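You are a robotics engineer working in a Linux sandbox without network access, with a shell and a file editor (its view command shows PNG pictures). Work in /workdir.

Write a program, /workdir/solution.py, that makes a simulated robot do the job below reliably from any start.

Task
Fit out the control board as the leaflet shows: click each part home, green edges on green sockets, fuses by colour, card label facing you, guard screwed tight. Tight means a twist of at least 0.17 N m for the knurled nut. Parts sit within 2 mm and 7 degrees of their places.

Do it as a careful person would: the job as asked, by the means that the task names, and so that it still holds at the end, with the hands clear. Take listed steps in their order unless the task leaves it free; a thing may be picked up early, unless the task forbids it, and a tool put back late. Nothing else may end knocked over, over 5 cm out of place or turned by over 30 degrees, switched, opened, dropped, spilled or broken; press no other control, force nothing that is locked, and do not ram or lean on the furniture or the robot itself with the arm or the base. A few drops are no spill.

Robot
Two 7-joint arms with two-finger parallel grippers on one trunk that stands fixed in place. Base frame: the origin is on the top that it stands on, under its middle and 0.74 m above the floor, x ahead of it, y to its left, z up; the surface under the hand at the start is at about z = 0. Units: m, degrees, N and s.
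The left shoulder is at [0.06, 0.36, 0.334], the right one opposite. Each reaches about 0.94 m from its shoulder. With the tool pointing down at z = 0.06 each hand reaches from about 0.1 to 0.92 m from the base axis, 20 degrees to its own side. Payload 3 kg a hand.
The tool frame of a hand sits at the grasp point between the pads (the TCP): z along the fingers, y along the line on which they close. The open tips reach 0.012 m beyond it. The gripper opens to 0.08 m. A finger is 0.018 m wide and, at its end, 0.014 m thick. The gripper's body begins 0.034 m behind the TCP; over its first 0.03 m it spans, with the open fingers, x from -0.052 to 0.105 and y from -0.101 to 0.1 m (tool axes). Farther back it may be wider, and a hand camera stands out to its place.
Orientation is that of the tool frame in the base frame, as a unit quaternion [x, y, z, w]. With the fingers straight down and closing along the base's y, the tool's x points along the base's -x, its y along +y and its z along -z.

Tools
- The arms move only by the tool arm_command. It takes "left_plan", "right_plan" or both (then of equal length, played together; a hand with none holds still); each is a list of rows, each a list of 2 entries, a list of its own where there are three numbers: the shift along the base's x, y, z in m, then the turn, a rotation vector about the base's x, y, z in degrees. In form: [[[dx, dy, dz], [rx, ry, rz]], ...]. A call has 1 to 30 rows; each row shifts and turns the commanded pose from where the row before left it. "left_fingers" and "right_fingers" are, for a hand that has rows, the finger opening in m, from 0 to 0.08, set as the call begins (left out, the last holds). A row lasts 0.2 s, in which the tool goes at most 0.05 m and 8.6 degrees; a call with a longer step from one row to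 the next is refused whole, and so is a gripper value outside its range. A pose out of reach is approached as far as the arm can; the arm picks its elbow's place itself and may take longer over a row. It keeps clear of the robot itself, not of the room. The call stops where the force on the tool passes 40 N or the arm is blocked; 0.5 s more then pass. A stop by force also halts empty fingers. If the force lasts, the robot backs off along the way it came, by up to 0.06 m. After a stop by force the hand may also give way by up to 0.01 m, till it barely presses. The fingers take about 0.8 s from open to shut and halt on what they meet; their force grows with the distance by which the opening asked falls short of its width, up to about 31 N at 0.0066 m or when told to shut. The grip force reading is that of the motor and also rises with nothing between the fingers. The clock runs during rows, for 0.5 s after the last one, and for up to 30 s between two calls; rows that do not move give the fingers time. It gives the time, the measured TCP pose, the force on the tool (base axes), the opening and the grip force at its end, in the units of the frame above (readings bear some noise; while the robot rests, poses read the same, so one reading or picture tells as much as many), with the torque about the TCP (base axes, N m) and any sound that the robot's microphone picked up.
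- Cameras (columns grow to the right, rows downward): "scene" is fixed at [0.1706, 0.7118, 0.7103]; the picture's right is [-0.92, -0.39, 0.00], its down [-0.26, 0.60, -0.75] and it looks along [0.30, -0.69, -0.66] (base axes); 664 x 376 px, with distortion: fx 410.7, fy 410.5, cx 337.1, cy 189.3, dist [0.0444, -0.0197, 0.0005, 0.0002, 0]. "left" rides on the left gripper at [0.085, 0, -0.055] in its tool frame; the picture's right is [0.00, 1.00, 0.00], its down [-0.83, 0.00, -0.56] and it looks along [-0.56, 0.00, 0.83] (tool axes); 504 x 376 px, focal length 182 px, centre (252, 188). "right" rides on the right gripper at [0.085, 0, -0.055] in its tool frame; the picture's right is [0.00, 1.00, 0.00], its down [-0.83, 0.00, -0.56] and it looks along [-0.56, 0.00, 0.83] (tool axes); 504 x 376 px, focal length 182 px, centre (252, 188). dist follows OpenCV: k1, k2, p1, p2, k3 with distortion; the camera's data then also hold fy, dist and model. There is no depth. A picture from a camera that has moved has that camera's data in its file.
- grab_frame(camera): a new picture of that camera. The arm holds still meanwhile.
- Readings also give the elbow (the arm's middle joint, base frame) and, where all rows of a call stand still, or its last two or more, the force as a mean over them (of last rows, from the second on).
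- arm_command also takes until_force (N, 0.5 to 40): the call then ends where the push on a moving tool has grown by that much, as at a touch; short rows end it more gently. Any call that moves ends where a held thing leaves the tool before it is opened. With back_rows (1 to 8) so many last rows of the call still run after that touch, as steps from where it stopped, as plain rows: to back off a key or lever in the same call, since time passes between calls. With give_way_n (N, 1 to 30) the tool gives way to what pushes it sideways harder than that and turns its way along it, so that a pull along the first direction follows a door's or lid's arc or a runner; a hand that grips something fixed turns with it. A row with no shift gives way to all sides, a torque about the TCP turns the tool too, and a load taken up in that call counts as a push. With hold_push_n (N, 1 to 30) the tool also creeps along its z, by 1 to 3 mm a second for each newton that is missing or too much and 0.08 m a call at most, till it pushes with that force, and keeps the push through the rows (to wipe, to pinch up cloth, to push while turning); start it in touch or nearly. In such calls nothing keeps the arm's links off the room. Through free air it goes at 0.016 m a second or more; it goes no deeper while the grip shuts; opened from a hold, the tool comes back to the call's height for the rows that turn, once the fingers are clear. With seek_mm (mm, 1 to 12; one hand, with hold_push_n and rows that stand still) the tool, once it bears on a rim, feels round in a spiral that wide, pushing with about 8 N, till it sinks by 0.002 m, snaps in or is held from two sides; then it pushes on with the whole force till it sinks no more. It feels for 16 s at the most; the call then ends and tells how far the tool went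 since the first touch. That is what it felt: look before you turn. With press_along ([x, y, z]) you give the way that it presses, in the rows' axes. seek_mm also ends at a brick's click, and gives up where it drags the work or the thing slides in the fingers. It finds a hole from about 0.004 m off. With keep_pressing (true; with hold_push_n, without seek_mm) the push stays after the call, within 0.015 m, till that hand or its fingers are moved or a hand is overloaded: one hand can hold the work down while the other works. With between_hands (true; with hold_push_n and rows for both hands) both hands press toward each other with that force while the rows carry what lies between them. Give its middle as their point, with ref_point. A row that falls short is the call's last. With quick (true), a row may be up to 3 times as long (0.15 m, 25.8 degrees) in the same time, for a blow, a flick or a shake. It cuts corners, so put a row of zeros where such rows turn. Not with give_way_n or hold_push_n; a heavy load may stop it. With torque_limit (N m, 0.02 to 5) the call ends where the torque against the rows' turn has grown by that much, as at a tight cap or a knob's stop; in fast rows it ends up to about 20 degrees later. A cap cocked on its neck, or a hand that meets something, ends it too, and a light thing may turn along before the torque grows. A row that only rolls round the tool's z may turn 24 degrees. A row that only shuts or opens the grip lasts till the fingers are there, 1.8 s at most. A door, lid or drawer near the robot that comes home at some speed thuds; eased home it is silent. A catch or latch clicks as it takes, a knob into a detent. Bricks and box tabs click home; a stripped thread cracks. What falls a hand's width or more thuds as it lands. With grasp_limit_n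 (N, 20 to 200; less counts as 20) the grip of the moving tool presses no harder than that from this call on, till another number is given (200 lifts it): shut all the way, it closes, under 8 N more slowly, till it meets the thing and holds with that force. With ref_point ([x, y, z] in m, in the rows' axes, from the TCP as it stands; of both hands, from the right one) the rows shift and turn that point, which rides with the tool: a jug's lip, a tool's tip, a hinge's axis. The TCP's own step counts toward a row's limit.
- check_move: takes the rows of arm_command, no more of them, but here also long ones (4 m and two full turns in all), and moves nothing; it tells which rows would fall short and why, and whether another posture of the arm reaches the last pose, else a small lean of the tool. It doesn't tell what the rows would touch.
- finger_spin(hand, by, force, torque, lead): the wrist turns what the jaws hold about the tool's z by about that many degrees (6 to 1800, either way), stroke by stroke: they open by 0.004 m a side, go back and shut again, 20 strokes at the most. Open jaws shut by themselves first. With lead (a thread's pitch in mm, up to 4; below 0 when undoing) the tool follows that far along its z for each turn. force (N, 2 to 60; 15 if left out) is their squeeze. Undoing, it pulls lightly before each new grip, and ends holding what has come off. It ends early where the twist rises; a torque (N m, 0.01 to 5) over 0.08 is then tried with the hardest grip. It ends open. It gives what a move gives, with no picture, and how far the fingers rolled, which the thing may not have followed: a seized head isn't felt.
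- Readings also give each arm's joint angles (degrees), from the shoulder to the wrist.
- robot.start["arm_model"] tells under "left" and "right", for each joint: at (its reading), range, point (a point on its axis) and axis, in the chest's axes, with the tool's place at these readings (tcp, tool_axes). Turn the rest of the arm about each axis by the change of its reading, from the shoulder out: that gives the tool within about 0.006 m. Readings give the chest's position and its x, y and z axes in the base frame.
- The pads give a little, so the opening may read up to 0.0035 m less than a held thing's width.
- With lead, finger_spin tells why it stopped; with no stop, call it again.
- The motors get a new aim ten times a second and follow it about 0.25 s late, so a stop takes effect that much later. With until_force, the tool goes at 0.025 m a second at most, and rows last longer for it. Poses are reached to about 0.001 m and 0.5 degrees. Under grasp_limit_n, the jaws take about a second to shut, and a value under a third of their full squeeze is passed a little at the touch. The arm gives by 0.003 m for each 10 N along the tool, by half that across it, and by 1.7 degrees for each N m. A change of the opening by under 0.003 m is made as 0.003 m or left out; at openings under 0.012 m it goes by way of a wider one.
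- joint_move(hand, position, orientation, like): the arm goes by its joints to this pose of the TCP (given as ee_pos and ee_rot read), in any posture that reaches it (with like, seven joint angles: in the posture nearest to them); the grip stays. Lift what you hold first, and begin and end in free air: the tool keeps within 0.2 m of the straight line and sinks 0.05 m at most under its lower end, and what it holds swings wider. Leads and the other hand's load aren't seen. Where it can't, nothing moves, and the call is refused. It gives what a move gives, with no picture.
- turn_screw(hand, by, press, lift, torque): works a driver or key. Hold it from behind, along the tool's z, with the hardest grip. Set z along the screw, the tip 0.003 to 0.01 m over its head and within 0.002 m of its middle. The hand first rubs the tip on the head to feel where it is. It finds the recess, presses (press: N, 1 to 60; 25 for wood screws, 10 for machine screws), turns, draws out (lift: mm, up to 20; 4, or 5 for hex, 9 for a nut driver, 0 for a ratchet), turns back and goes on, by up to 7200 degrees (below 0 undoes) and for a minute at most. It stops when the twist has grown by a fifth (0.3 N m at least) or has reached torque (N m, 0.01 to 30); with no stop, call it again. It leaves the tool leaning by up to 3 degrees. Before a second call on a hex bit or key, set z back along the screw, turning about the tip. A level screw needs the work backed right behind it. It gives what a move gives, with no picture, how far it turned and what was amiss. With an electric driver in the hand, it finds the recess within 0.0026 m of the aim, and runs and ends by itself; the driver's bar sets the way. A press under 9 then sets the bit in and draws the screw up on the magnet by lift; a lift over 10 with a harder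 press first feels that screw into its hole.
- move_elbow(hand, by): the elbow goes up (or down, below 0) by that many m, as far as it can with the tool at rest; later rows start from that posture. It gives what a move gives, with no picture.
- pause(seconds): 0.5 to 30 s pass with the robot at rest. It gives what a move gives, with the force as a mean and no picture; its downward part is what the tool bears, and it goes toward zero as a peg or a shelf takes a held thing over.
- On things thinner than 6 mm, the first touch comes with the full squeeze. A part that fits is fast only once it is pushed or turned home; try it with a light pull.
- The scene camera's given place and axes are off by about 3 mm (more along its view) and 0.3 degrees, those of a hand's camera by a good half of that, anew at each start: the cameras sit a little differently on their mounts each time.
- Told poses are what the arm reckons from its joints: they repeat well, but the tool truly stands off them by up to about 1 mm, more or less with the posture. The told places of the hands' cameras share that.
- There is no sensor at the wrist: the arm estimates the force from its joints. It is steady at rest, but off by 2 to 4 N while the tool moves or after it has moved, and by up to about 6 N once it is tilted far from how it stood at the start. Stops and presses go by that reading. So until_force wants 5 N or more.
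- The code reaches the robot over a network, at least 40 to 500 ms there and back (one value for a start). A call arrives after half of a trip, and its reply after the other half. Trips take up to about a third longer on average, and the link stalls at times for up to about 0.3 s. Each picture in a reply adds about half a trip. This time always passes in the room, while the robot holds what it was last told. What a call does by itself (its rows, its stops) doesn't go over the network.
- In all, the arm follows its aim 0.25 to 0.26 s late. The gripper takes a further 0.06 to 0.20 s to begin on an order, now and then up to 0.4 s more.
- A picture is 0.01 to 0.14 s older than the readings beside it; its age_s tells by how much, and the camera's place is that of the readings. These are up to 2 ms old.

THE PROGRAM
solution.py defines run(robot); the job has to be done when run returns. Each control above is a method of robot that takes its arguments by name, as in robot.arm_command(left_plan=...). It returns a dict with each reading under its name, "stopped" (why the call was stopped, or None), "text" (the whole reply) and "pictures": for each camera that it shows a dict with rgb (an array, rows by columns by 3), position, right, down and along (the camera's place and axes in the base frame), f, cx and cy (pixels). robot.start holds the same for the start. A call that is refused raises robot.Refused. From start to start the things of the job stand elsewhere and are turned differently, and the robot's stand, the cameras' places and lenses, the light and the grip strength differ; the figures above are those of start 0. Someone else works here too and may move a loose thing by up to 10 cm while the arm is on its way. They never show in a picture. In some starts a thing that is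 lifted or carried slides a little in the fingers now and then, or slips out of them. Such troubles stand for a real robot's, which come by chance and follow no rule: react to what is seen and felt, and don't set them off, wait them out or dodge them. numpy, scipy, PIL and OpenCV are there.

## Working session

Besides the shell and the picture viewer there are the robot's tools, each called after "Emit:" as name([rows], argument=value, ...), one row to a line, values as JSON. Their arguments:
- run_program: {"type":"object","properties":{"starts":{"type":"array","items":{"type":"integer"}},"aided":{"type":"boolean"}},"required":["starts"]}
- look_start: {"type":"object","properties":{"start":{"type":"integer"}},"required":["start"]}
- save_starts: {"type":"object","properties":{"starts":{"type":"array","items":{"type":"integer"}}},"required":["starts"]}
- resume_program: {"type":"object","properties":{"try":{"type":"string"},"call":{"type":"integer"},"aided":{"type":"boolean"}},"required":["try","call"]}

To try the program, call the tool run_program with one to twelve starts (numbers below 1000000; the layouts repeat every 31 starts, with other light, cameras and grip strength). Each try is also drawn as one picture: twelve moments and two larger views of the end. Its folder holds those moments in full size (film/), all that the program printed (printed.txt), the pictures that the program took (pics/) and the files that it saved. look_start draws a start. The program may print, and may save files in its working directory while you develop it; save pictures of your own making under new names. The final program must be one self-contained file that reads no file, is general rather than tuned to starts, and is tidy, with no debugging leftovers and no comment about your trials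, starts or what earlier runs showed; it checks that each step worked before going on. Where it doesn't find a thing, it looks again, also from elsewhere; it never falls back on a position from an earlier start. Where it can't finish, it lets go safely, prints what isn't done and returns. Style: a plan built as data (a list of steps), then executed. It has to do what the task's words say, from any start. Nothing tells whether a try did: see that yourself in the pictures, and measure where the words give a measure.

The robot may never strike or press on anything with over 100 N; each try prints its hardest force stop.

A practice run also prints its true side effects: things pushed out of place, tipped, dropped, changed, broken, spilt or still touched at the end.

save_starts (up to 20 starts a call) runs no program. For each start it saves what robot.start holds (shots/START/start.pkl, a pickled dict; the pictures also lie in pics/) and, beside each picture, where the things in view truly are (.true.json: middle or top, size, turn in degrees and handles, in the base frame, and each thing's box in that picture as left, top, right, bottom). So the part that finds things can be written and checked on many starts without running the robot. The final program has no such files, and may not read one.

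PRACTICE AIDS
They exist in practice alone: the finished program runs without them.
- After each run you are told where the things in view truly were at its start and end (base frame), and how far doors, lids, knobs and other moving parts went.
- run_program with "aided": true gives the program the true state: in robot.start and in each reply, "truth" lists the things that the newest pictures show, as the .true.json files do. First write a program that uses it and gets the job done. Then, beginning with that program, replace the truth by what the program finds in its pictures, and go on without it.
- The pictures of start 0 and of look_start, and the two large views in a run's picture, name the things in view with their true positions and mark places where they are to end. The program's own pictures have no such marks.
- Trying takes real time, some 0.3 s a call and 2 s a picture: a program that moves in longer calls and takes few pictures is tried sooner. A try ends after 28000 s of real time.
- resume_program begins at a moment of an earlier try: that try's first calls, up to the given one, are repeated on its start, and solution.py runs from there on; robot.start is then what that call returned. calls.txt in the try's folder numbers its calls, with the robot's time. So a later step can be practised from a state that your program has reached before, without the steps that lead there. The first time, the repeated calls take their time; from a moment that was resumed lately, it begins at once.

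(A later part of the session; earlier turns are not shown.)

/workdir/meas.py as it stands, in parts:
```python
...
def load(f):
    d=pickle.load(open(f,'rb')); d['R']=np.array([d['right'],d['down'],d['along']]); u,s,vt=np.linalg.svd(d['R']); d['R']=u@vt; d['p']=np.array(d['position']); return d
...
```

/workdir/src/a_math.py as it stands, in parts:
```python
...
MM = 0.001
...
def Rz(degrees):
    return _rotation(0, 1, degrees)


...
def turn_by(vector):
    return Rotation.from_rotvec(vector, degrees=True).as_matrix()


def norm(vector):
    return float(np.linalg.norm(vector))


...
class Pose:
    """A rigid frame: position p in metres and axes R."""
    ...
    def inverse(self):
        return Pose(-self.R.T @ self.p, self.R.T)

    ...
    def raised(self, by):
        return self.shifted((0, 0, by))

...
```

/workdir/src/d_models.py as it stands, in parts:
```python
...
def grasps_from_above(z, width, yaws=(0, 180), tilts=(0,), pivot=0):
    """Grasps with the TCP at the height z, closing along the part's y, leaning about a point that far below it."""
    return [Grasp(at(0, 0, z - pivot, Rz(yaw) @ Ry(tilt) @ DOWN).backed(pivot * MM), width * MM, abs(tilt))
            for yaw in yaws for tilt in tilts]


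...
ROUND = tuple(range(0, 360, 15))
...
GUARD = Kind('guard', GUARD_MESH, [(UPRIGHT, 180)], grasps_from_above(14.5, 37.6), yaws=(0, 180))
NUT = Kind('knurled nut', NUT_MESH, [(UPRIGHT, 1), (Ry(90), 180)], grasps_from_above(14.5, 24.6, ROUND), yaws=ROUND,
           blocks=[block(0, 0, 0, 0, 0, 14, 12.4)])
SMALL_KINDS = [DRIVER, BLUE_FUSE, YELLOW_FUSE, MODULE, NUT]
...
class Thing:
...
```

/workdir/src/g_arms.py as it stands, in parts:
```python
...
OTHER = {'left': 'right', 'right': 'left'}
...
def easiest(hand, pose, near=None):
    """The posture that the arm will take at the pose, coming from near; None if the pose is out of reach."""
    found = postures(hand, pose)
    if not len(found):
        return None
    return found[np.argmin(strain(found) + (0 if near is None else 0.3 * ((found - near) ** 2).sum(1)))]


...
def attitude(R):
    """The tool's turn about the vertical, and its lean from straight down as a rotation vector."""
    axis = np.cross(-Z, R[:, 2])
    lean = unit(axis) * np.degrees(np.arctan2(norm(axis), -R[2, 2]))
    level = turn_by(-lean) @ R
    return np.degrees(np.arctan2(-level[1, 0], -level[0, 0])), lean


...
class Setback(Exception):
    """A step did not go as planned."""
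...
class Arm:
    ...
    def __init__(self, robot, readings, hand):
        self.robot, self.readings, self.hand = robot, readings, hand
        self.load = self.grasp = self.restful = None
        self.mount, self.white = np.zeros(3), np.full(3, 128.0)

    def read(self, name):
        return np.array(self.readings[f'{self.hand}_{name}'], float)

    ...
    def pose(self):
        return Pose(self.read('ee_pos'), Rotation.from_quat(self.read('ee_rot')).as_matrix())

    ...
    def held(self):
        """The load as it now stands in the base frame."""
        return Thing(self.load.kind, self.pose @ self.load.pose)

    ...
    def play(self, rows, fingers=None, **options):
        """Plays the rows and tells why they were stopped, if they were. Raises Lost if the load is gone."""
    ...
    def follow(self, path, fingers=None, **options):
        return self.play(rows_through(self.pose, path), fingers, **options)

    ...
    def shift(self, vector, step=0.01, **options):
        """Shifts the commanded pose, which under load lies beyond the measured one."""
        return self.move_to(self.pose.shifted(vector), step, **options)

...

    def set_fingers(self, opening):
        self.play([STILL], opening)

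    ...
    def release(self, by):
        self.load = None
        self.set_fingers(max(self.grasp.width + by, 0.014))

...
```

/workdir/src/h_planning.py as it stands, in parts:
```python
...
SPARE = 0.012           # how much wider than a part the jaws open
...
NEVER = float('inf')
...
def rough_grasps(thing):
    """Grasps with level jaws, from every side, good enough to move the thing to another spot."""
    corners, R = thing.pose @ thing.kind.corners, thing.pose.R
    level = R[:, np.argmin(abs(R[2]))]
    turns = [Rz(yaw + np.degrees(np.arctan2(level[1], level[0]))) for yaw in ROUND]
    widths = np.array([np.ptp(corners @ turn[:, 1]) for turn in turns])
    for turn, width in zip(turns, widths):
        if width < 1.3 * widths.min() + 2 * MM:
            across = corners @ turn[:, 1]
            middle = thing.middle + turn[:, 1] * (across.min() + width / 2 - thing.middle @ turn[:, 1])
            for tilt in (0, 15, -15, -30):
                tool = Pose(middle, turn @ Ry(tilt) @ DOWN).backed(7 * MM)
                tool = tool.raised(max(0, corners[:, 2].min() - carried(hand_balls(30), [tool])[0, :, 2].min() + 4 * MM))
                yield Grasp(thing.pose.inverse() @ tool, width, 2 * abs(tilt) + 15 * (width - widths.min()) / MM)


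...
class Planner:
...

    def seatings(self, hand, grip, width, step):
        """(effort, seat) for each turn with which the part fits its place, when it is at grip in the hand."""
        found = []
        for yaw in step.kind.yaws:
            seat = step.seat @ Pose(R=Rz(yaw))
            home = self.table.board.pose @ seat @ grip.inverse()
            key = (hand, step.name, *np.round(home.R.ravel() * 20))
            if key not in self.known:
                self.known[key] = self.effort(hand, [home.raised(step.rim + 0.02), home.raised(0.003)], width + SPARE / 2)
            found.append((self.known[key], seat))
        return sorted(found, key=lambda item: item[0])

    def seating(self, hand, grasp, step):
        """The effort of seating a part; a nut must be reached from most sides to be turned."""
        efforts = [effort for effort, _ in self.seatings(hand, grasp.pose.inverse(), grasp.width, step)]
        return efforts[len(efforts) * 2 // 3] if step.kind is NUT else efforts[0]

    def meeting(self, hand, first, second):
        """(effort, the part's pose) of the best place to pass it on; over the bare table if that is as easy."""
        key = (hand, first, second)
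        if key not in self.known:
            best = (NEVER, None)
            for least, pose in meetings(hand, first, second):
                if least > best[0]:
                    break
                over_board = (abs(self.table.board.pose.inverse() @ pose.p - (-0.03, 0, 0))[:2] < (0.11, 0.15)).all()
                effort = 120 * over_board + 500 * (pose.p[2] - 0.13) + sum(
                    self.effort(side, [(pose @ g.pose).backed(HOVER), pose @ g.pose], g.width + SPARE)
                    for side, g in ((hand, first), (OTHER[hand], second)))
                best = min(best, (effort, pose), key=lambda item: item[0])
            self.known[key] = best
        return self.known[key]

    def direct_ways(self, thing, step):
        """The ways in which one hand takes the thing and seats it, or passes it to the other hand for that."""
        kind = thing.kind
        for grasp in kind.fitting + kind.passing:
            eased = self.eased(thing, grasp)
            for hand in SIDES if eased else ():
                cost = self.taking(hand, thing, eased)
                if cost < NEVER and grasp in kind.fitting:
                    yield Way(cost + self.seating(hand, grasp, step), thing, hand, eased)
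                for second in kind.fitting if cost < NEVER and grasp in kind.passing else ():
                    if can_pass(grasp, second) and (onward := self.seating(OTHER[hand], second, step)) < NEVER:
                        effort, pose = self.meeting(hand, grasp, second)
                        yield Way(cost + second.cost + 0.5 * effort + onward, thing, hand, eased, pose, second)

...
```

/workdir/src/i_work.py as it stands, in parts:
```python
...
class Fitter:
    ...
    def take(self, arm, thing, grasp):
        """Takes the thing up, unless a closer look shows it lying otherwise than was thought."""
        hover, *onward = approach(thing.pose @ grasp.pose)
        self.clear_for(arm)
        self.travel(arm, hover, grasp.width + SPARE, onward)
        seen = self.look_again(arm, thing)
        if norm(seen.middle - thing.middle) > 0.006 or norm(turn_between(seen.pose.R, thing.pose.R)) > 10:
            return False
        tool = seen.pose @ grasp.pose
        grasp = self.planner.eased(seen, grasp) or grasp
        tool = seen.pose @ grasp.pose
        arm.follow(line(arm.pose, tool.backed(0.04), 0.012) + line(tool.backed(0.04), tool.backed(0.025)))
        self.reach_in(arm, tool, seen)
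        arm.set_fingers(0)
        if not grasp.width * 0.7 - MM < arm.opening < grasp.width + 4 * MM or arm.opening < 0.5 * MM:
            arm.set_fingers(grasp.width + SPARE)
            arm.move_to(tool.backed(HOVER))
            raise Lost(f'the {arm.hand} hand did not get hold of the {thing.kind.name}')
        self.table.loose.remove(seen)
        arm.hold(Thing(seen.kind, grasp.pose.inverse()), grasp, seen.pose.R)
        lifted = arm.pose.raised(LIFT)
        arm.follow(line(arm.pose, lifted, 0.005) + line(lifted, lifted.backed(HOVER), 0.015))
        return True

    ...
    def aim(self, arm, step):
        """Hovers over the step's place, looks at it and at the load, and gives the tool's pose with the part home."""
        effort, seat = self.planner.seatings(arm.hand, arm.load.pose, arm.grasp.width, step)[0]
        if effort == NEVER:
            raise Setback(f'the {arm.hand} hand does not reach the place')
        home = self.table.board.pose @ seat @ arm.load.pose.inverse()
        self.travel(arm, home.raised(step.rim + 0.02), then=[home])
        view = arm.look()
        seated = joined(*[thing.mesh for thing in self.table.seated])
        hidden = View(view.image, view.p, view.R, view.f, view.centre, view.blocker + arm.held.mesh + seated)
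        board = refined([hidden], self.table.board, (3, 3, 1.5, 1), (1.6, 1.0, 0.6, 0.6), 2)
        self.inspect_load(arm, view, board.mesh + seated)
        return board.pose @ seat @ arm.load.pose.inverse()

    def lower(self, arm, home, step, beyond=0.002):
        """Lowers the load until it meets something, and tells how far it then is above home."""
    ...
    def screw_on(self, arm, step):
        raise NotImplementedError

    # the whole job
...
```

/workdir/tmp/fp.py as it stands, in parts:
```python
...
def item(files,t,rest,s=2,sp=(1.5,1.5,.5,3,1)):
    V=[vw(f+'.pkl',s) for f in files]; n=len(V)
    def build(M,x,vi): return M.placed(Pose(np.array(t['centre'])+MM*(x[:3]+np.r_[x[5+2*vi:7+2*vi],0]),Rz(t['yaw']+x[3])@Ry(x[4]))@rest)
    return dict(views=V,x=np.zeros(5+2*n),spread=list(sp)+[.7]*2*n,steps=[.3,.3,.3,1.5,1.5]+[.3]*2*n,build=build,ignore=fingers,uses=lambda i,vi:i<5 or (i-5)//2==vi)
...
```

```bash
cd /workdir; cat lg.sh; for r in 014 015 016; do echo == $r; sed -n '/^def run/,$p' runs/${r}_start2/solution.py | cut -c1-240; cat runs/${r}_start2/log.txt | cut -c1-260 | tail -45; done
```

```text
sed -E 's/ t ([0-9.]+) \[[^]]*\]/ t\1/; s/\(the readings are from after the stop\)//g; s/; the commanded pose is now the measured one//g' $1 | cut -c1-${2:-330}
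== 014
def run(robot):
    b=Rb(robot); h='right'
    def yaw(): R=b.pose(h)[1]; return round(np.degrees(np.arctan2(-R[1,0],-R[0,0])),1)
    def nut():
        r=robot.grab_frame(camera=h); return [(t['centre'],t['yaw'],t['tilt']) for t in r['truth'] if t['name'].startswith('knur') and t['centre'][2]>0.03]
    def turn(a,n,dz=0,still=0,**kw):
        b.last=robot.arm_command(right_plan=[[[0,0,dz/n],[0,0,a/n]]]*n+[[[0,0,0],[0,0,0]]]*still,**kw); r=b.last
        print('turn',a,'yaw',yaw(),b.pose(h)[0],r[h+'_contact_force'],r[h+'_wrist_torque'][2],r[h+'_opening'],r[h+'_joint angles'][6],(r['stopped'] or '')[:110],r.get('heard'),r['clock'])
        return r['stopped']
    turn(0,3,right_fingers=0.036); turn(140,6)
    for i in range(12):
        turn(0,1,right_fingers=0.0)
        st=turn(-240,10,-0.00067,torque_limit=0.15); print(nut())
        if st: break
        turn(0,1,right_fingers=0.036); turn(240,10,still=1)
    for i in range(12):
        turn(-4,1,still=1); print('    ',nut())
        if abs(b.last[h+'_wrist_torque'][2])>0.5: break
    turn(0,1,right_fingers=0.036); print(nut())
turn 0 yaw -0.0 [ 0.3434 -0.0947  0.0784] [-0.5, -2.5, -0.2] 0.13 0.0364 -105.7  None 227.2
turn 140 yaw 109.7 [ 0.3422 -0.0952  0.0773] [-0.8, -2.0, 0.7] 0.01 0.0364 -209.0  None 228.9
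turn 0 yaw 109.5 [ 0.3433 -0.0948  0.0774] [1.4, -1.0, 1.8] 0.03 0.024 -208.8  None 229.9
turn -240 yaw -131.1 [ 0.3435 -0.0945  0.0767] [1.5, 3.1, 0.6] -0.09 0.024 9.2  None 232.9
[([0.343, -0.095, 0.068], -153.0, 0)]
turn 0 yaw -131.1 [ 0.3435 -0.0945  0.0766] [-0.7, -2.6, 0.1] -0.07 0.036 9.3  None 234.6
turn 240 yaw 109.6 [ 0.3428 -0.0953  0.0764] [0.6, -0.8, 1.0] 0.0 0.036 -207.5  None 237.4
turn 0 yaw 109.4 [ 0.3432 -0.0948  0.0763] [2.3, 0.5, 0.9] -0.02 0.0244 -207.4  None 238.6
turn -240 yaw -131.1 [ 0.3436 -0.0944  0.0756] [2.8, 0.9, 1.2] 0.03 0.024 9.3  None 242.5
[([0.343, -0.095, 0.068], -34.0, 0)]
turn 0 yaw -131.3 [ 0.3436 -0.0944  0.0755] [0.7, -3.2, 1.3] 0.06 0.036 9.6  None 244.1
turn 240 yaw 109.2 [ 0.3426 -0.0954  0.0756] [-0.1, -2.7, 1.7] -0.03 0.036 -206.4  None 247.0
turn 0 yaw 109.2 [ 0.3435 -0.0948  0.0755] [3.0, -1.4, 0.3] -0.06 0.024 -206.4  None 248.2
turn -240 yaw 55.8 [ 0.3431 -0.0947  0.0754] [1.7, -1.9, 0.4] -0.02 0.024 -167.1 stopped in row 3 (right hand): the torque grew by the amount asked; the commanded pose is now the measured one None 249.6
[([0.343, -0.095, 0.067], -87.0, 0)]
turn -4 yaw 51.8 [ 0.3431 -0.0947  0.0754] [-1.2, -1.2, 1.5] -0.05 0.024 -163.8  None 250.8
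     [([0.343, -0.095, 0.067], -91.0, 0)]
turn -4 yaw 47.5 [ 0.3431 -0.0947  0.0754] [-1.4, -1.7, 1.9] -0.11 0.024 -158.2  None 252.1
     [([0.343, -0.095, 0.067], -96.0, 0)]
turn -4 yaw 43.7 [ 0.343  -0.0947  0.0753] [-0.3, -1.0, 1.8] -0.02 0.024 -155.1  None 253.3
     [([0.343, -0.095, 0.067], -99.0, 0)]
turn -4 yaw 39.6 [ 0.343  -0.0946  0.0753] [0.5, -2.5, 1.5] -0.03 0.024 -149.3  None 254.5
     [([0.343, -0.095, 0.067], -104.0, 0)]
turn -4 yaw 35.6 [ 0.343  -0.0946  0.0753] [0.2, -2.7, 0.6] -0.08 0.024 -146.2  None 255.8
     [([0.343, -0.095, 0.067], -107.0, 0)]
turn -4 yaw 31.7 [ 0.343  -0.0946  0.0753] [-0.9, -1.4, -0.3] -0.02 0.024 -143.0  None 257.0
     [([0.343, -0.095, 0.067], -112.0, 0)]
turn -4 yaw 27.7 [ 0.343  -0.0945  0.0753] [-0.9, -0.4, 0.4] -0.08 0.024 -137.7  None 258.2
     [([0.343, -0.095, 0.067], -116.0, 0)]
turn -4 yaw 23.5 [ 0.343  -0.0945  0.0753] [-0.9, -1.1, 1.3] -0.1 0.024 -134.5  None 259.4
     [([0.343, -0.095, 0.067], -120.0, 0)]
turn -4 yaw 19.7 [ 0.343  -0.0945  0.0753] [0.6, -2.0, 1.3] -0.16 0.024 -131.4  None 260.6
     [([0.343, -0.095, 0.067], -123.0, 0)]
turn -4 yaw 15.7 [ 0.3426 -0.0947  0.0755] [1.2, -3.5, 0.0] -0.03 0.024 -126.1  None 261.9
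     [([0.343, -0.095, 0.067], -127.0, 0)]
turn -4 yaw 11.6 [ 0.3426 -0.0947  0.0755] [-0.4, -1.1, 0.0] -0.07 0.024 -122.9  None 263.1
     [([0.343, -0.095, 0.067], -132.0, 0)]
turn -4 yaw 7.5 [ 0.3426 -0.0947  0.0754] [0.4, -1.8, 1.9] -0.05 0.024 -119.7  None 264.3
     [([0.343, -0.095, 0.067], -136.0, 0)]
turn 0 yaw 7.5 [ 0.3426 -0.0947  0.0754] [0.5, -1.7, 1.7] -0.06 0.036 -119.7  None 265.7
[([0.343, -0.095, 0.067], -136.0, 0)]
== 015
def run(robot):
    b=Rb(robot); h='right'
    def yaw(): R=b.pose(h)[1]; return round(np.degrees(np.arctan2(-R[1,0],-R[0,0])),1)
    def nut():
        r=robot.grab_frame(camera=h); return [(t['centre'],t['yaw'],t['tilt']) for t in r['truth'] if t['name'].startswith('knur') and t['centre'][2]>0.03]
    def turn(a,n,dz=0,still=0,**kw):
        b.last=robot.arm_command(right_plan=[[[0,0,dz/n],[0,0,a/n]]]*n+[[[0,0,0],[0,0,0]]]*still,**kw); r=b.last
        print('turn',a,'yaw',yaw(),b.pose(h)[0],r[h+'_contact_force'],r[h+'_wrist_torque'][2],r[h+'_opening'],r[h+'_joint angles'][6],(r['stopped'] or '')[:110],r.get('heard'),r['clock'])
        return r['stopped']
    turn(0,3,right_fingers=0.036); turn(100,6)
    for i in range(12):
        turn(0,1,right_fingers=0.0)
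        st=turn(-240,10,-0.00067,torque_limit=0.3); print(nut())
        if st: break
        turn(0,1,right_fingers=0.036); turn(240,10,still=1)
    for i in range(12):
        turn(-4,1,still=1); print('    ',nut())
        if abs(b.last[h+'_wrist_torque'][2])>0.5: break
    turn(0,1,right_fingers=0.036); print(nut())
turn 240 yaw 100.0 [ 0.3431 -0.0947  0.0731] [-1.0, -1.8, 1.5] 0.01 0.036 -199.1  None 271.5
turn 0 yaw 100.2 [ 0.3433 -0.0944  0.0731] [0.5, -2.2, 2.0] 0.07 0.024 -199.2  None 272.8
turn -240 yaw -140.0 [ 0.3431 -0.0946  0.0723] [1.0, -2.2, -0.4] -0.07 0.024 18.3  None 275.5
[([0.343, -0.095, 0.065], 86.0, 0)]
turn 0 yaw -140.1 [ 0.3431 -0.0946  0.0722] [1.2, -1.8, -0.4] -0.06 0.036 18.4  None 276.7
turn 240 yaw 100.1 [ 0.3427 -0.0943  0.0721] [0.9, -1.4, 1.7] -0.03 0.036 -198.2  None 279.5
turn 0 yaw 100.0 [ 0.3431 -0.0942  0.0722] [0.9, -0.7, 1.8] -0.07 0.024 -198.2  None 280.6
turn -240 yaw -140.2 [ 0.3433 -0.0946  0.0717] [0.2, -1.2, 0.8] 0.01 0.024 18.7  None 284.0
[([0.343, -0.095, 0.064], -154.0, 0)]
turn 0 yaw -140.1 [ 0.3433 -0.0946  0.0717] [0.7, -1.2, 0.6] 0.04 0.036 18.6  None 285.2
turn 240 yaw 100.1 [ 0.3434 -0.095   0.0709] [-1.1, -1.3, -1.7] 0.02 0.036 -198.7  None 288.0
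turn 0 yaw 100.0 [ 0.3432 -0.0947  0.0722] [0.6, -2.6, 0.4] 0.02 0.024 -198.6  None 289.1
turn -240 yaw -140.4 [ 0.3433 -0.0945  0.0713] [-0.2, -2.6, 2.4] -0.06 0.024 18.5  None 291.7
[([0.343, -0.095, 0.064], -35.0, 0)]
turn 0 yaw -140.0 [ 0.3434 -0.0945  0.0699] [1.9, -2.7, -0.1] -0.03 0.036 18.4  None 292.9
turn 240 yaw 100.1 [ 0.3435 -0.0947  0.0699] [-0.5, -1.8, 0.3] -0.08 0.036 -197.3  None 295.7
turn 0 yaw 100.0 [ 0.3433 -0.0949  0.0709] [-2.0, -2.8, 2.3] -0.03 0.024 -197.3  None 297.0
turn -240 yaw -140.2 [ 0.3436 -0.0944  0.0705] [1.1, -2.9, 1.1] 0.0 0.024 18.6 stopped in row 10 (right hand): the torque grew by the amount asked; the commanded pose is now the measured on None 300.4
[([0.343, -0.095, 0.063], 97.0, 0)]
turn -4 yaw -143.8 [ 0.3435 -0.0945  0.0705] [-0.1, -2.7, 0.1] -0.12 0.024 22.2  None 301.6
     [([0.343, -0.095, 0.063], 97.0, 0)]
turn -4 yaw -147.7 [ 0.3436 -0.0945  0.0705] [0.1, -1.4, 0.9] 0.06 0.024 26.1  None 302.8
     [([0.343, -0.095, 0.063], 97.0, 0)]
turn -4 yaw -151.5 [ 0.3436 -0.0945  0.0705] [0.1, -2.3, 0.4] 0.08 0.024 29.9  None 304.1
     [([0.343, -0.095, 0.063], 97.0, 0)]
turn -4 yaw -155.8 [ 0.3436 -0.0945  0.0705] [-0.3, -2.5, -0.2] 0.08 0.024 34.1  None 305.3
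     [([0.343, -0.095, 0.063], 97.0, 0)]
turn -4 yaw -159.6 [ 0.3437 -0.0945  0.0705] [0.7, -1.4, -0.3] 0.2 0.024 38.0  None 306.5
     [([0.343, -0.095, 0.063], 97.0, 0)]
turn -4 yaw -163.6 [ 0.3437 -0.0945  0.0705] [0.7, -2.3, 1.3] 0.14 0.024 41.9  None 307.7
     [([0.343, -0.095, 0.063], 97.0, 0)]
turn -4 yaw -167.6 [ 0.3438 -0.0946  0.0705] [0.1, -1.2, 1.2] 0.13 0.0244 46.0  None 308.9
     [([0.343, -0.095, 0.063], 97.0, 0)]
turn -4 yaw -171.7 [ 0.3438 -0.0946  0.0705] [0.1, -1.1, 0.4] 0.25 0.024 50.1  None 310.1
     [([0.343, -0.095, 0.063], 97.0, 0)]
turn -4 yaw -175.6 [ 0.3438 -0.0946  0.0705] [0.5, -3.5, 0.3] 0.0 0.024 53.9  None 311.4
     [([0.343, -0.095, 0.063], 96.0, 0)]
turn -4 yaw -179.7 [ 0.3438 -0.0947  0.0705] [0.0, -1.6, 1.1] 0.21 0.0244 57.9  None 312.6
     [([0.343, -0.095, 0.063], 96.0, 0)]
turn -4 yaw 176.1 [ 0.3439 -0.0947  0.0705] [0.1, -2.0, -0.5] 0.18 0.024 62.1  None 313.9
     [([0.343, -0.095, 0.063], 96.0, 0)]
turn -4 yaw 172.3 [ 0.3439 -0.0947  0.0705] [-0.8, -1.2, 1.6] 0.17 0.024 66.0  None 315.1
     [([0.343, -0.095, 0.063], 96.0, 0)]
turn 0 yaw 172.2 [ 0.3438 -0.0947  0.0705] [-0.6, -1.3, 1.3] 0.05 0.036 66.0  None 316.3
[([0.343, -0.095, 0.063], 96.0, 0)]
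== 016
def run(robot):
    b=Rb(robot); h='right'
    def yaw(): R=b.pose(h)[1]; return round(np.degrees(np.arctan2(-R[1,0],-R[0,0])),1)
    def nut():
        r=robot.grab_frame(camera=h); return [(t['centre'],t['yaw'],t['tilt']) for t in r['truth'] if t['name'].startswith('knur') and t['centre'][2]>0.03]
    def turn(a,n,dz=0,still=0,**kw):
        b.last=robot.arm_command(right_plan=[[[0,0,dz/n],[0,0,a/n]]]*n+[[[0,0,0],[0,0,0]]]*still,**kw); r=b.last
        print('turn',a,'yaw',yaw(),b.pose(h)[0],r[h+'_contact_force'],r[h+'_wrist_torque'][2],r[h+'_opening'],r[h+'_joint angles'][6],(r['stopped'] or '')[:110],r.get('heard'),r['clock'])
        return r['stopped']

    turn(200,9,still=1)
    print('FREE')
    for lim in (0.1,0.15,0.2):
        turn(-60,10,torque_limit=lim); y=yaw(); turn(12-y,8,still=1)
    for lim in (0.2,0.3,0.4,0.5):
        print('LIM',lim); turn(0,1,right_fingers=0.0); turn(-60,10,torque_limit=lim); turn(0,1,right_fingers=0.036); print(nut()); y=yaw(); turn(12-y,8,still=1)
    print('FAST'); turn(0,1,right_fingers=0.0); turn(-144,6); turn(0,1,right_fingers=0.036); print(nut()); turn(144,8,-0.0015,still=1)
    print('LOW'); turn(0,1,right_fingers=0.0); turn(-144,6); turn(0,1,right_fingers=0.036); print(nut()); turn(144,8,0.005,still=1)
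    print('HIGH'); turn(0,1,right_fingers=0.0); turn(-144,6); turn(0,1,right_fingers=0.036); print(nut()); turn(144,8,-0.0035,still=1)
    for tq in (0.3,0.45):
        b.last=robot.finger_spin(hand=h,by=200,force=60,torque=tq); b.rep('spin',h,*b.pose(h)); print(b.last['stopped'],nut())
turn 0 yaw 12.3 [ 0.3434 -0.0946  0.0701] [-1.5, 1.2, 1.2] 0.05 0.0244 -109.8  None 334.2
turn -60 yaw 9.3 [ 0.3429 -0.0947  0.0703] [-1.6, -0.7, -0.5] -0.14 0.0244 -107.0 stopped in row 2 (right hand): the torque grew by the amount asked; the commanded pose is now the measured one None 335.2
turn 0 yaw 9.9 [ 0.3429 -0.0948  0.0702] [-1.0, -2.4, -0.2] -0.06 0.0364 -107.3  None 336.2
[([0.343, -0.095, 0.063], 96.0, 0)]
turn 2.0999999999999996 yaw 11.9 [ 0.3427 -0.0946  0.0701] [-1.7, -2.4, 0.6] -0.06 0.0364 -108.8  None 338.9
LIM 0.3
turn 0 yaw 11.9 [ 0.3427 -0.0948  0.0701] [-1.4, -2.7, 0.7] -0.05 0.0244 -108.8  None 339.9
turn -60 yaw -3.9 [ 0.3425 -0.0946  0.0702] [-1.9, -2.4, 0.5] -0.1 0.024 -96.1 stopped in row 4 (right hand): the torque grew by the amount asked; the commanded pose is now the measured one None 341.6
turn 0 yaw -3.9 [ 0.3425 -0.0946  0.0702] [-1.6, -2.7, 0.5] 0.03 0.036 -96.0  None 342.6
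[([0.343, -0.095, 0.063], 96.0, 0)]
turn 15.9 yaw 12.2 [ 0.3425 -0.095   0.07  ] [1.3, -2.4, 0.3] 0.03 0.036 -109.3  None 345.2
LIM 0.4
turn 0 yaw 12.2 [ 0.3424 -0.0948  0.0699] [0.9, -1.2, 0.7] 0.16 0.0244 -109.2  None 346.4
turn -60 yaw -47.6 [ 0.343  -0.0944  0.0702] [1.5, 0.7, 1.5] -0.02 0.0244 -62.4  None 349.9
turn 0 yaw -47.8 [ 0.3429 -0.0945  0.0701] [0.4, -1.4, 1.1] -0.09 0.0364 -62.4  None 350.9
[([0.343, -0.095, 0.063], 96.0, 0)]
turn 59.8 yaw 11.9 [ 0.3427 -0.0948  0.0704] [-0.1, -1.3, 0.3] -0.13 0.0364 -109.4  None 353.5
LIM 0.5
turn 0 yaw 11.9 [ 0.3426 -0.0947  0.0703] [0.1, -1.1, 1.1] -0.17 0.0244 -109.3  None 354.8
turn -60 yaw -48.0 [ 0.3428 -0.0943  0.0702] [0.5, -1.0, 0.5] 0.21 0.0244 -62.4  None 358.6
turn 0 yaw -48.0 [ 0.3428 -0.0942  0.0702] [0.5, -1.2, 0.6] 0.09 0.036 -62.4  None 359.6
[([0.343, -0.095, 0.063], 96.0, 0)]
turn 60.0 yaw 11.9 [ 0.3423 -0.0951  0.0701] [0.5, -1.8, 0.0] -0.15 0.036 -109.0  None 362.2
FAST
turn 0 yaw 11.8 [ 0.3423 -0.0948  0.0701] [0.5, -0.9, 0.4] -0.03 0.0244 -108.9  None 363.2
turn -144 yaw -132.2 [ 0.3429 -0.0949  0.0703] [2.5, -2.4, 0.2] 0.13 0.0244 10.7  None 365.1
turn 0 yaw -132.4 [ 0.3428 -0.0949  0.0703] [0.1, -1.2, 0.2] -0.04 0.0364 10.8  None 366.1
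[([0.343, -0.095, 0.063], 94.0, 0)]
turn 144 yaw 12.0 [ 0.3427 -0.0948  0.0687] [1.1, -1.7, 1.3] 0.02 0.0364 -107.2  None 368.7
LOW
turn 0 yaw 11.9 [ 0.3427 -0.0946  0.0688] [1.3, -1.1, 1.1] 0.15 0.0244 -107.0  None 369.9
turn -144 yaw -132.1 [ 0.3427 -0.0952  0.0685] [-0.8, -1.1, 0.0] -0.09 0.0244 10.5  None 371.8
turn 0 yaw -132.1 [ 0.3426 -0.0941  0.0682] [-0.4, -1.9, 0.0] -0.03 0.0364 10.6  None 372.8
[([0.343, -0.095, 0.063], 87.0, 0)]
turn 144 yaw 12.1 [ 0.3425 -0.0944  0.0738] [0.9, -2.2, 0.4] -0.08 0.0364 -110.9  None 375.4
HIGH
turn 0 yaw 12.0 [ 0.3424 -0.0946  0.0738] [1.0, -2.5, 0.8] -0.03 0.024 -110.8  None 376.4
turn -144 yaw -132.2 [ 0.3429 -0.0949  0.0735] [1.1, -0.6, -0.5] 0.02 0.0244 10.6  None 378.3
turn 0 yaw -132.4 [ 0.3429 -0.0948  0.0735] [0.7, -0.6, -0.7] -0.03 0.0364 10.7  None 379.3
[([0.343, -0.095, 0.063], 87.0, 0)]
turn 144 yaw 12.0 [ 0.3425 -0.0948  0.0703] [1.4, -1.0, 0.3] 0.04 0.0364 -109.0  None 381.9
spin right [ 0.344  -0.0945  0.0702] err [0. 0. 0.] 0.0  t 391.9 [28.1, 28.9, 19.4, 124.4, 161.3, -29.5, 69.7] F [-0.4, -1.7, 1.0] op 0.0372 0.1 ['fingers rolled: 200.0', 'strokes: 2']
None [([0.343, -0.095, 0.063], 86.0, 0)]
spin right [ 0.3457 -0.0944  0.0703] err [0. 0. 0.] 0.0  t 411.3 [30.5, 28.8, 16.1, 123.7, 164.7, -29.5, 86.2] F [-0.3, -3.1, 1.2] op 0.0384 0.0 ['fingers rolled: 200.0', 'strokes: 2']
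None [([0.343, -0.095, 0.063], 86.0, 0)]
```

```bash
cd /workdir; for r in 013; do echo == $r; sed -n '/^def run/,$p' runs/${r}_start2/solution.py | cut -c1-240; sh lg.sh runs/${r}_start2/log.txt 300 | tail -32; done; cat tmp/o0 tmp/o1
```

```text
== 013
def run(robot):
    b=Rb(robot); h='right'
    for i in range(5):
        t=time.time()
        b.last=robot.finger_spin(hand=h,by=720,force=15,torque=0.22,lead=1.0); b.rep('spin',h,*b.pose(h)); print(b.last['stopped'],b.last[h+'_wrist_torque'],b.last[h+'_ee_rot'],time.time()-t); b.truth('knur','driver'); b.pic(h,f'x_n{i}')
spin right [ 0.3433 -0.0947  0.0768] err [0. 0. 0.] 0.0  t266.7 F [1.2, -0.9, 1.1] op 0.0384 0.2 ['fingers rolled: 720.0', 'strokes: 5']
None [0.13, 0.15, -0.14] [1.0, 0.001, -0.004, -0.003] 34.69094777107239
TRUTH [('driver guard', [0.343, -0.01, 0.051], -90.0, 0)]
spin right [ 0.3434 -0.0947  0.074 ] err [0. 0. 0.] 0.0  t318.1 F [-1.6, -1.7, 0.6] op 0.0384 0.1 ['fingers rolled: 720.0', 'strokes: 5']
None [0.34, 0.0, 0.06] [1.0, 0.0, -0.004, -0.01] 42.380895376205444
TRUTH [('driver guard', [0.343, -0.01, 0.051], -90.0, 0), ('knurled nut', [0.343, -0.095, 0.065], 86.0, 0)]
spin right [ 0.343  -0.0949  0.0707] err [0. 0. 0.] 0.0  t369.5 F [1.5, -0.7, 0.5] op 0.0384 0.1 ['fingers rolled: 720.0', 'strokes: 5']
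None [0.19, 0.37, -0.02] [1.0, -0.006, 0.0, -0.012] 45.73020672798157
TRUTH [('driver guard', [0.343, -0.01, 0.051], -90.0, 0), ('knurled nut', [0.343, -0.095, 0.063], 99.0, 0)]
spin right [ 0.3431 -0.0944  0.0695] err [0. 0. 0.] 0.0 the twist at the wrist rose to the torque asked for t432.2 F [-1.3, -1.1, 1.9] op 0.0384 0.1 ['fingers rolled: 585.0', 'strokes: 6']
the twist at the wrist rose to the torque asked for [0.25, -0.01, -0.06] [0.605, 0.796, 0.008, -0.008] 64.33938574790955
TRUTH [('driver guard', [0.343, -0.01, 0.051], -90.0, 0), ('knurled nut', [0.343, -0.095, 0.063], 98.0, 0)]
spin right [ 0.3434 -0.0948  0.068 ] err [0. 0. 0.] 0.0 the twist at the wrist rose to the torque asked for t477.4 F [0.8, -1.7, -0.5] op 0.0384 0.1 ['fingers rolled: 382.0', 'strokes: 5']
the twist at the wrist rose to the torque asked for [0.25, 0.24, -0.06] [0.387, 0.922, 0.01, -0.006] 49.46472907066345
TRUTH [('driver guard', [0.343, -0.01, 0.051], -90.0, 0), ('knurled nut', [0.343, -0.095, 0.063], 87.0, 0)]
3: drR>73 drR>78 drR>104 drR~302 drL>69 drR~310 drL>65 fuL>317 fuL>175 moR70 caL55 guL22 nuL129 nuR226 t19
```

```bash
cd /workdir; python - <<'E'
import re
p='src/h_planning.py'; s=open(p).read()
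a=s.index("    def seatings(self"); b=s.index("    def meeting(self")
s=s[:a]+'''    def seating(self, hand, grip, width, step):
        """(effort, seat): the best turn with which the part fits its place, when it is at grip in the hand."""
        if step.kind is NUT:
            effort, start, _ = self.stroke(hand, step)
            return effort, step.seat @ Pose(R=Rz(heading(self.table.board.pose.R.T @ start @ grip.R)))
        found = []
        for yaw in step.kind.yaws:
            seat = step.seat @ Pose(R=Rz(yaw))
            home = self.table.board.pose @ seat @ grip.inverse()
            key = (hand, step.name, *np.round(home.R.ravel() * 20))
            if key not in self.known:
                self.known[key] = self.effort(hand, [home.raised(step.rim + 0.02), home.raised(0.003)], width + SPARE / 2)
            found.append((self.known[key], seat))
        return min(found, key=lambda item: item[0])

    def stroke(self, hand, step):
        """(effort, the tool's axes at the start, degrees) of the best clockwise stroke that the hand can make on a nut."""
        if (hand, step.name) not in self.known:
            grasp = NUT.fitting[0]
            tools = [(self.table.board.pose @ step.seat @ grasp.pose).turned(Rz(-yaw)) for yaw in ROUND]
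            efforts = [self.effort(hand, [tool.raised(step.rim + 0.02), tool], grasp.width + SPARE) for tool in tools]
            rolls = [easiest(hand, tool)[6] if effort < NEVER else 0 for tool, effort in zip(tools, efforts)]
            found = []
            for first, count in itertools.product(range(len(ROUND)), (4, 8, 12, 16)):
                passed = np.arange(first, first + count + 1) % len(ROUND)
                wraps = abs(np.diff(np.take(rolls, passed))).max() > 60
                effort = NEVER if wraps else np.take(efforts, passed).max() + 2400 / count - 150
                found.append((effort, tools[first].R, count * ROUND[1]))
            self.known[hand, step.name] = min(found, key=lambda item: item[0])
        return self.known[hand, step.name]

'''+s[b:]
s=s.replace("cost + self.seating(hand, grasp, step), thing","cost + self.fitting(hand, grasp, step), thing").replace("(onward := self.seating(OTHER[hand], second, step))","(onward := self.fitting(OTHER[hand], second, step))")
s=s.replace('''    def stroke(self''','''    def fitting(self, hand, grasp, step):
        return self.seating(hand, grasp.pose.inverse(), grasp.width, step)[0]

    def stroke(self''')
s=s.replace("np.degrees(np.arctan2(level[1], level[0]))","heading(level[:, None])")
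open(p,'w').write(s)
p='src/a_math.py'; s=open(p).read()
s=s.replace('''def norm(vector)''','''def heading(R):
    """The direction of the first axis, seen from above."""
    return np.degrees(np.arctan2(R[1, 0], R[0, 0]))


def norm(vector)''',1)
open(p,'w').write(s)
p='src/g_arms.py'; s=open(p).read()
s=s.replace("""    level = turn_by(-lean) @ R
    return np.degrees(np.arctan2(-level[1, 0], -level[0, 0])), lean""","""    return heading(-turn_by(-lean) @ R), lean""")
s=s.replace('''    def set_fingers(self''','''    def roll(self, degrees, sink=0.0, **options):
        """Turns the hand counterclockwise about the vertical through its TCP."""
        count = int(np.ceil(abs(degrees) / 23))
        return self.play([[[0, 0, -sink / count], [0, 0, degrees / count]]] * count, **options)

    def set_fingers(self''')
open(p,'w').write(s)
p='src/d_models.py'; s=open(p).read()
s=s.replace("grasps_from_above(14.5, 24.6, ROUND), yaws=ROUND,\n","grasps_from_above(14.5, 24.6, ROUND),\n")
open(p,'w').write(s)
p='src/i_work.py'; s=open(p).read()
s=s.replace("self.planner.seatings(arm.hand, arm.load.pose, arm.grasp.width, step)[0]","self.planner.seating(arm.hand, arm.load.pose, arm.grasp.width, step)")
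s=s.replace("""        tool = seen.pose @ grasp.pose
        grasp = self""","""        grasp = self""")
s=s.replace('''        raise NotImplementedError
''','''        """Starts the nut on its stud and runs it down, stroke by stroke, until it is tight."""
        _, _, sweep = self.planner.stroke(arm.hand, step)
        for _ in range(3):
            self.lower(arm, self.aim(arm, step), step)
            if self.start_thread(arm, sweep):
                break
            arm.shift(Z * 0.02, 0.005)
        else:
            raise Setback('the nut does not take on its stud')
        start = Pose(arm.held.pose @ arm.grasp.pose.p, Rz(sweep) @ arm.pose.R)
        seat = self.table.board.pose @ step.seat
        self.table.seated.append(Thing(NUT, seat))
        arm.release(SPARE)
        try:
            self.run_down(arm, start, (seat @ arm.grasp.pose).p[2], sweep)
        finally:
            arm.set_fingers(arm.grasp.width + SPARE)
            arm.shift(Z * 0.05, 0.015)

    def start_thread(self, arm, sweep):
        """Turns the held nut about its own axis, and tells whether it then withstands a light pull."""
        nut, grip = arm.held.pose, arm.load.pose.inverse()
        arm.follow([nut.turned(Rz(-turn)).raised(-PITCH * turn / 360) @ grip for turn in np.arange(7.5, sweep + 1, 7.5)])
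        arm.shift(Z * 0.004, 0.002)
        holds = arm.read('contact_force')[2] < -4
        arm.shift(-Z * 0.003 * holds)
        return holds

    def run_down(self, arm, start, lowest, sweep):
        """Makes strokes from the start pose until the twist rises twice running, then tightens with a deep grip."""
        turned, firm = sweep, 0
        while firm < 2:
            if turned > 12 * 360:
                raise Setback('the nut does not get tight')
            self.grip_again(arm, Pose((*start.p[:2], max(start.p[2] - PITCH * (turned - sweep) / 360, lowest)), start.R))
            stopped = arm.roll(-sweep, PITCH * sweep / 360 * (arm.pose.p[2] > lowest), torque_limit=0.27)
            firm = firm + 1 if stopped else 0
            turned += heading(arm.pose.R @ start.R.T @ Rz(sweep / 2)) * -1 + sweep / 2
        for _ in range(2):
            self.grip_again(arm, Pose((*start.p[:2], lowest - 1.5 * MM), start.R), sweep)
            arm.roll(-min(sweep, 135))

''')
open(p,'w').write(s)
E
cat tmp/o0 tmp/o1
```

```text
4: drL>154 drR~267 drL>67 drR~372 drL>71 drR~398 drL>71 drR~425 drL>65 [blue fuse NONE] fuL~305 fuL>121 moR76 caL243 guR73 nuR194 nuR401 t51
6: drL>80 drL>94 drL>100 drR>229 drL~513 drL>67 fuL~331 fuL>120 fuR~312 fuL>118 moR120 caR164 guL103 nuL96 nuL~311 nuR92 t23
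8: drL>57 drL>57 drR>91 drR>109 drR~289 drL>70 fuR>359 fuL~375 fuL>123 moR78 caL66 guL27 nuR93 nuR133 t10
10: drR>77 drL>85 drR>94 drR>211 drR~430 drL>57 fuL>145 fuR~317 fuL>118 moR65 caL63 guL28 nuR95 [left nut NONE] t11
3: drR>73 drR>78 drR>104 drR~302 drL>69 drR~310 drL>65 fuL>317 fuL>175 moR70 caL55 guL22 nuL129 nuR226 t19
5: drR>108 drR>137 drR~238 drL>61 drR~265 drL>63 drR~629 drL>65 fuL>148 fuL~493 fuR>138 moR~283 moR77 caL60 guR264 nuL92 nuL204 t27
7: drR>107 drR>125 drR>209 drR~311 drL>77 drR~477 drL>76 fuL~352 fuL>136 fuL>175 moL254 caL86 guR77 nuR125 nuR311 t14
9: drL>58 drR>112 drR>118 drL>530 drR~315 drL>59 fuL>151 fuR>181 moR90 caL66 guL27 nuL136 [left nut NONE] t6
11: drR>77 drR>146 drR~246 drL>68 drR~326 drL>70 [driver X NONE] fuL~314 fuL>122 fuL>113 moR100 caL62 guL30 nuR106 nuR204 t16
13: drL>57 drL>58 drL>60 drR~378 drL>66 drR~385 drL>71 fuR>621 fuL>321 moR71 caL88 guR32 nuL97 nuL269 t15
```

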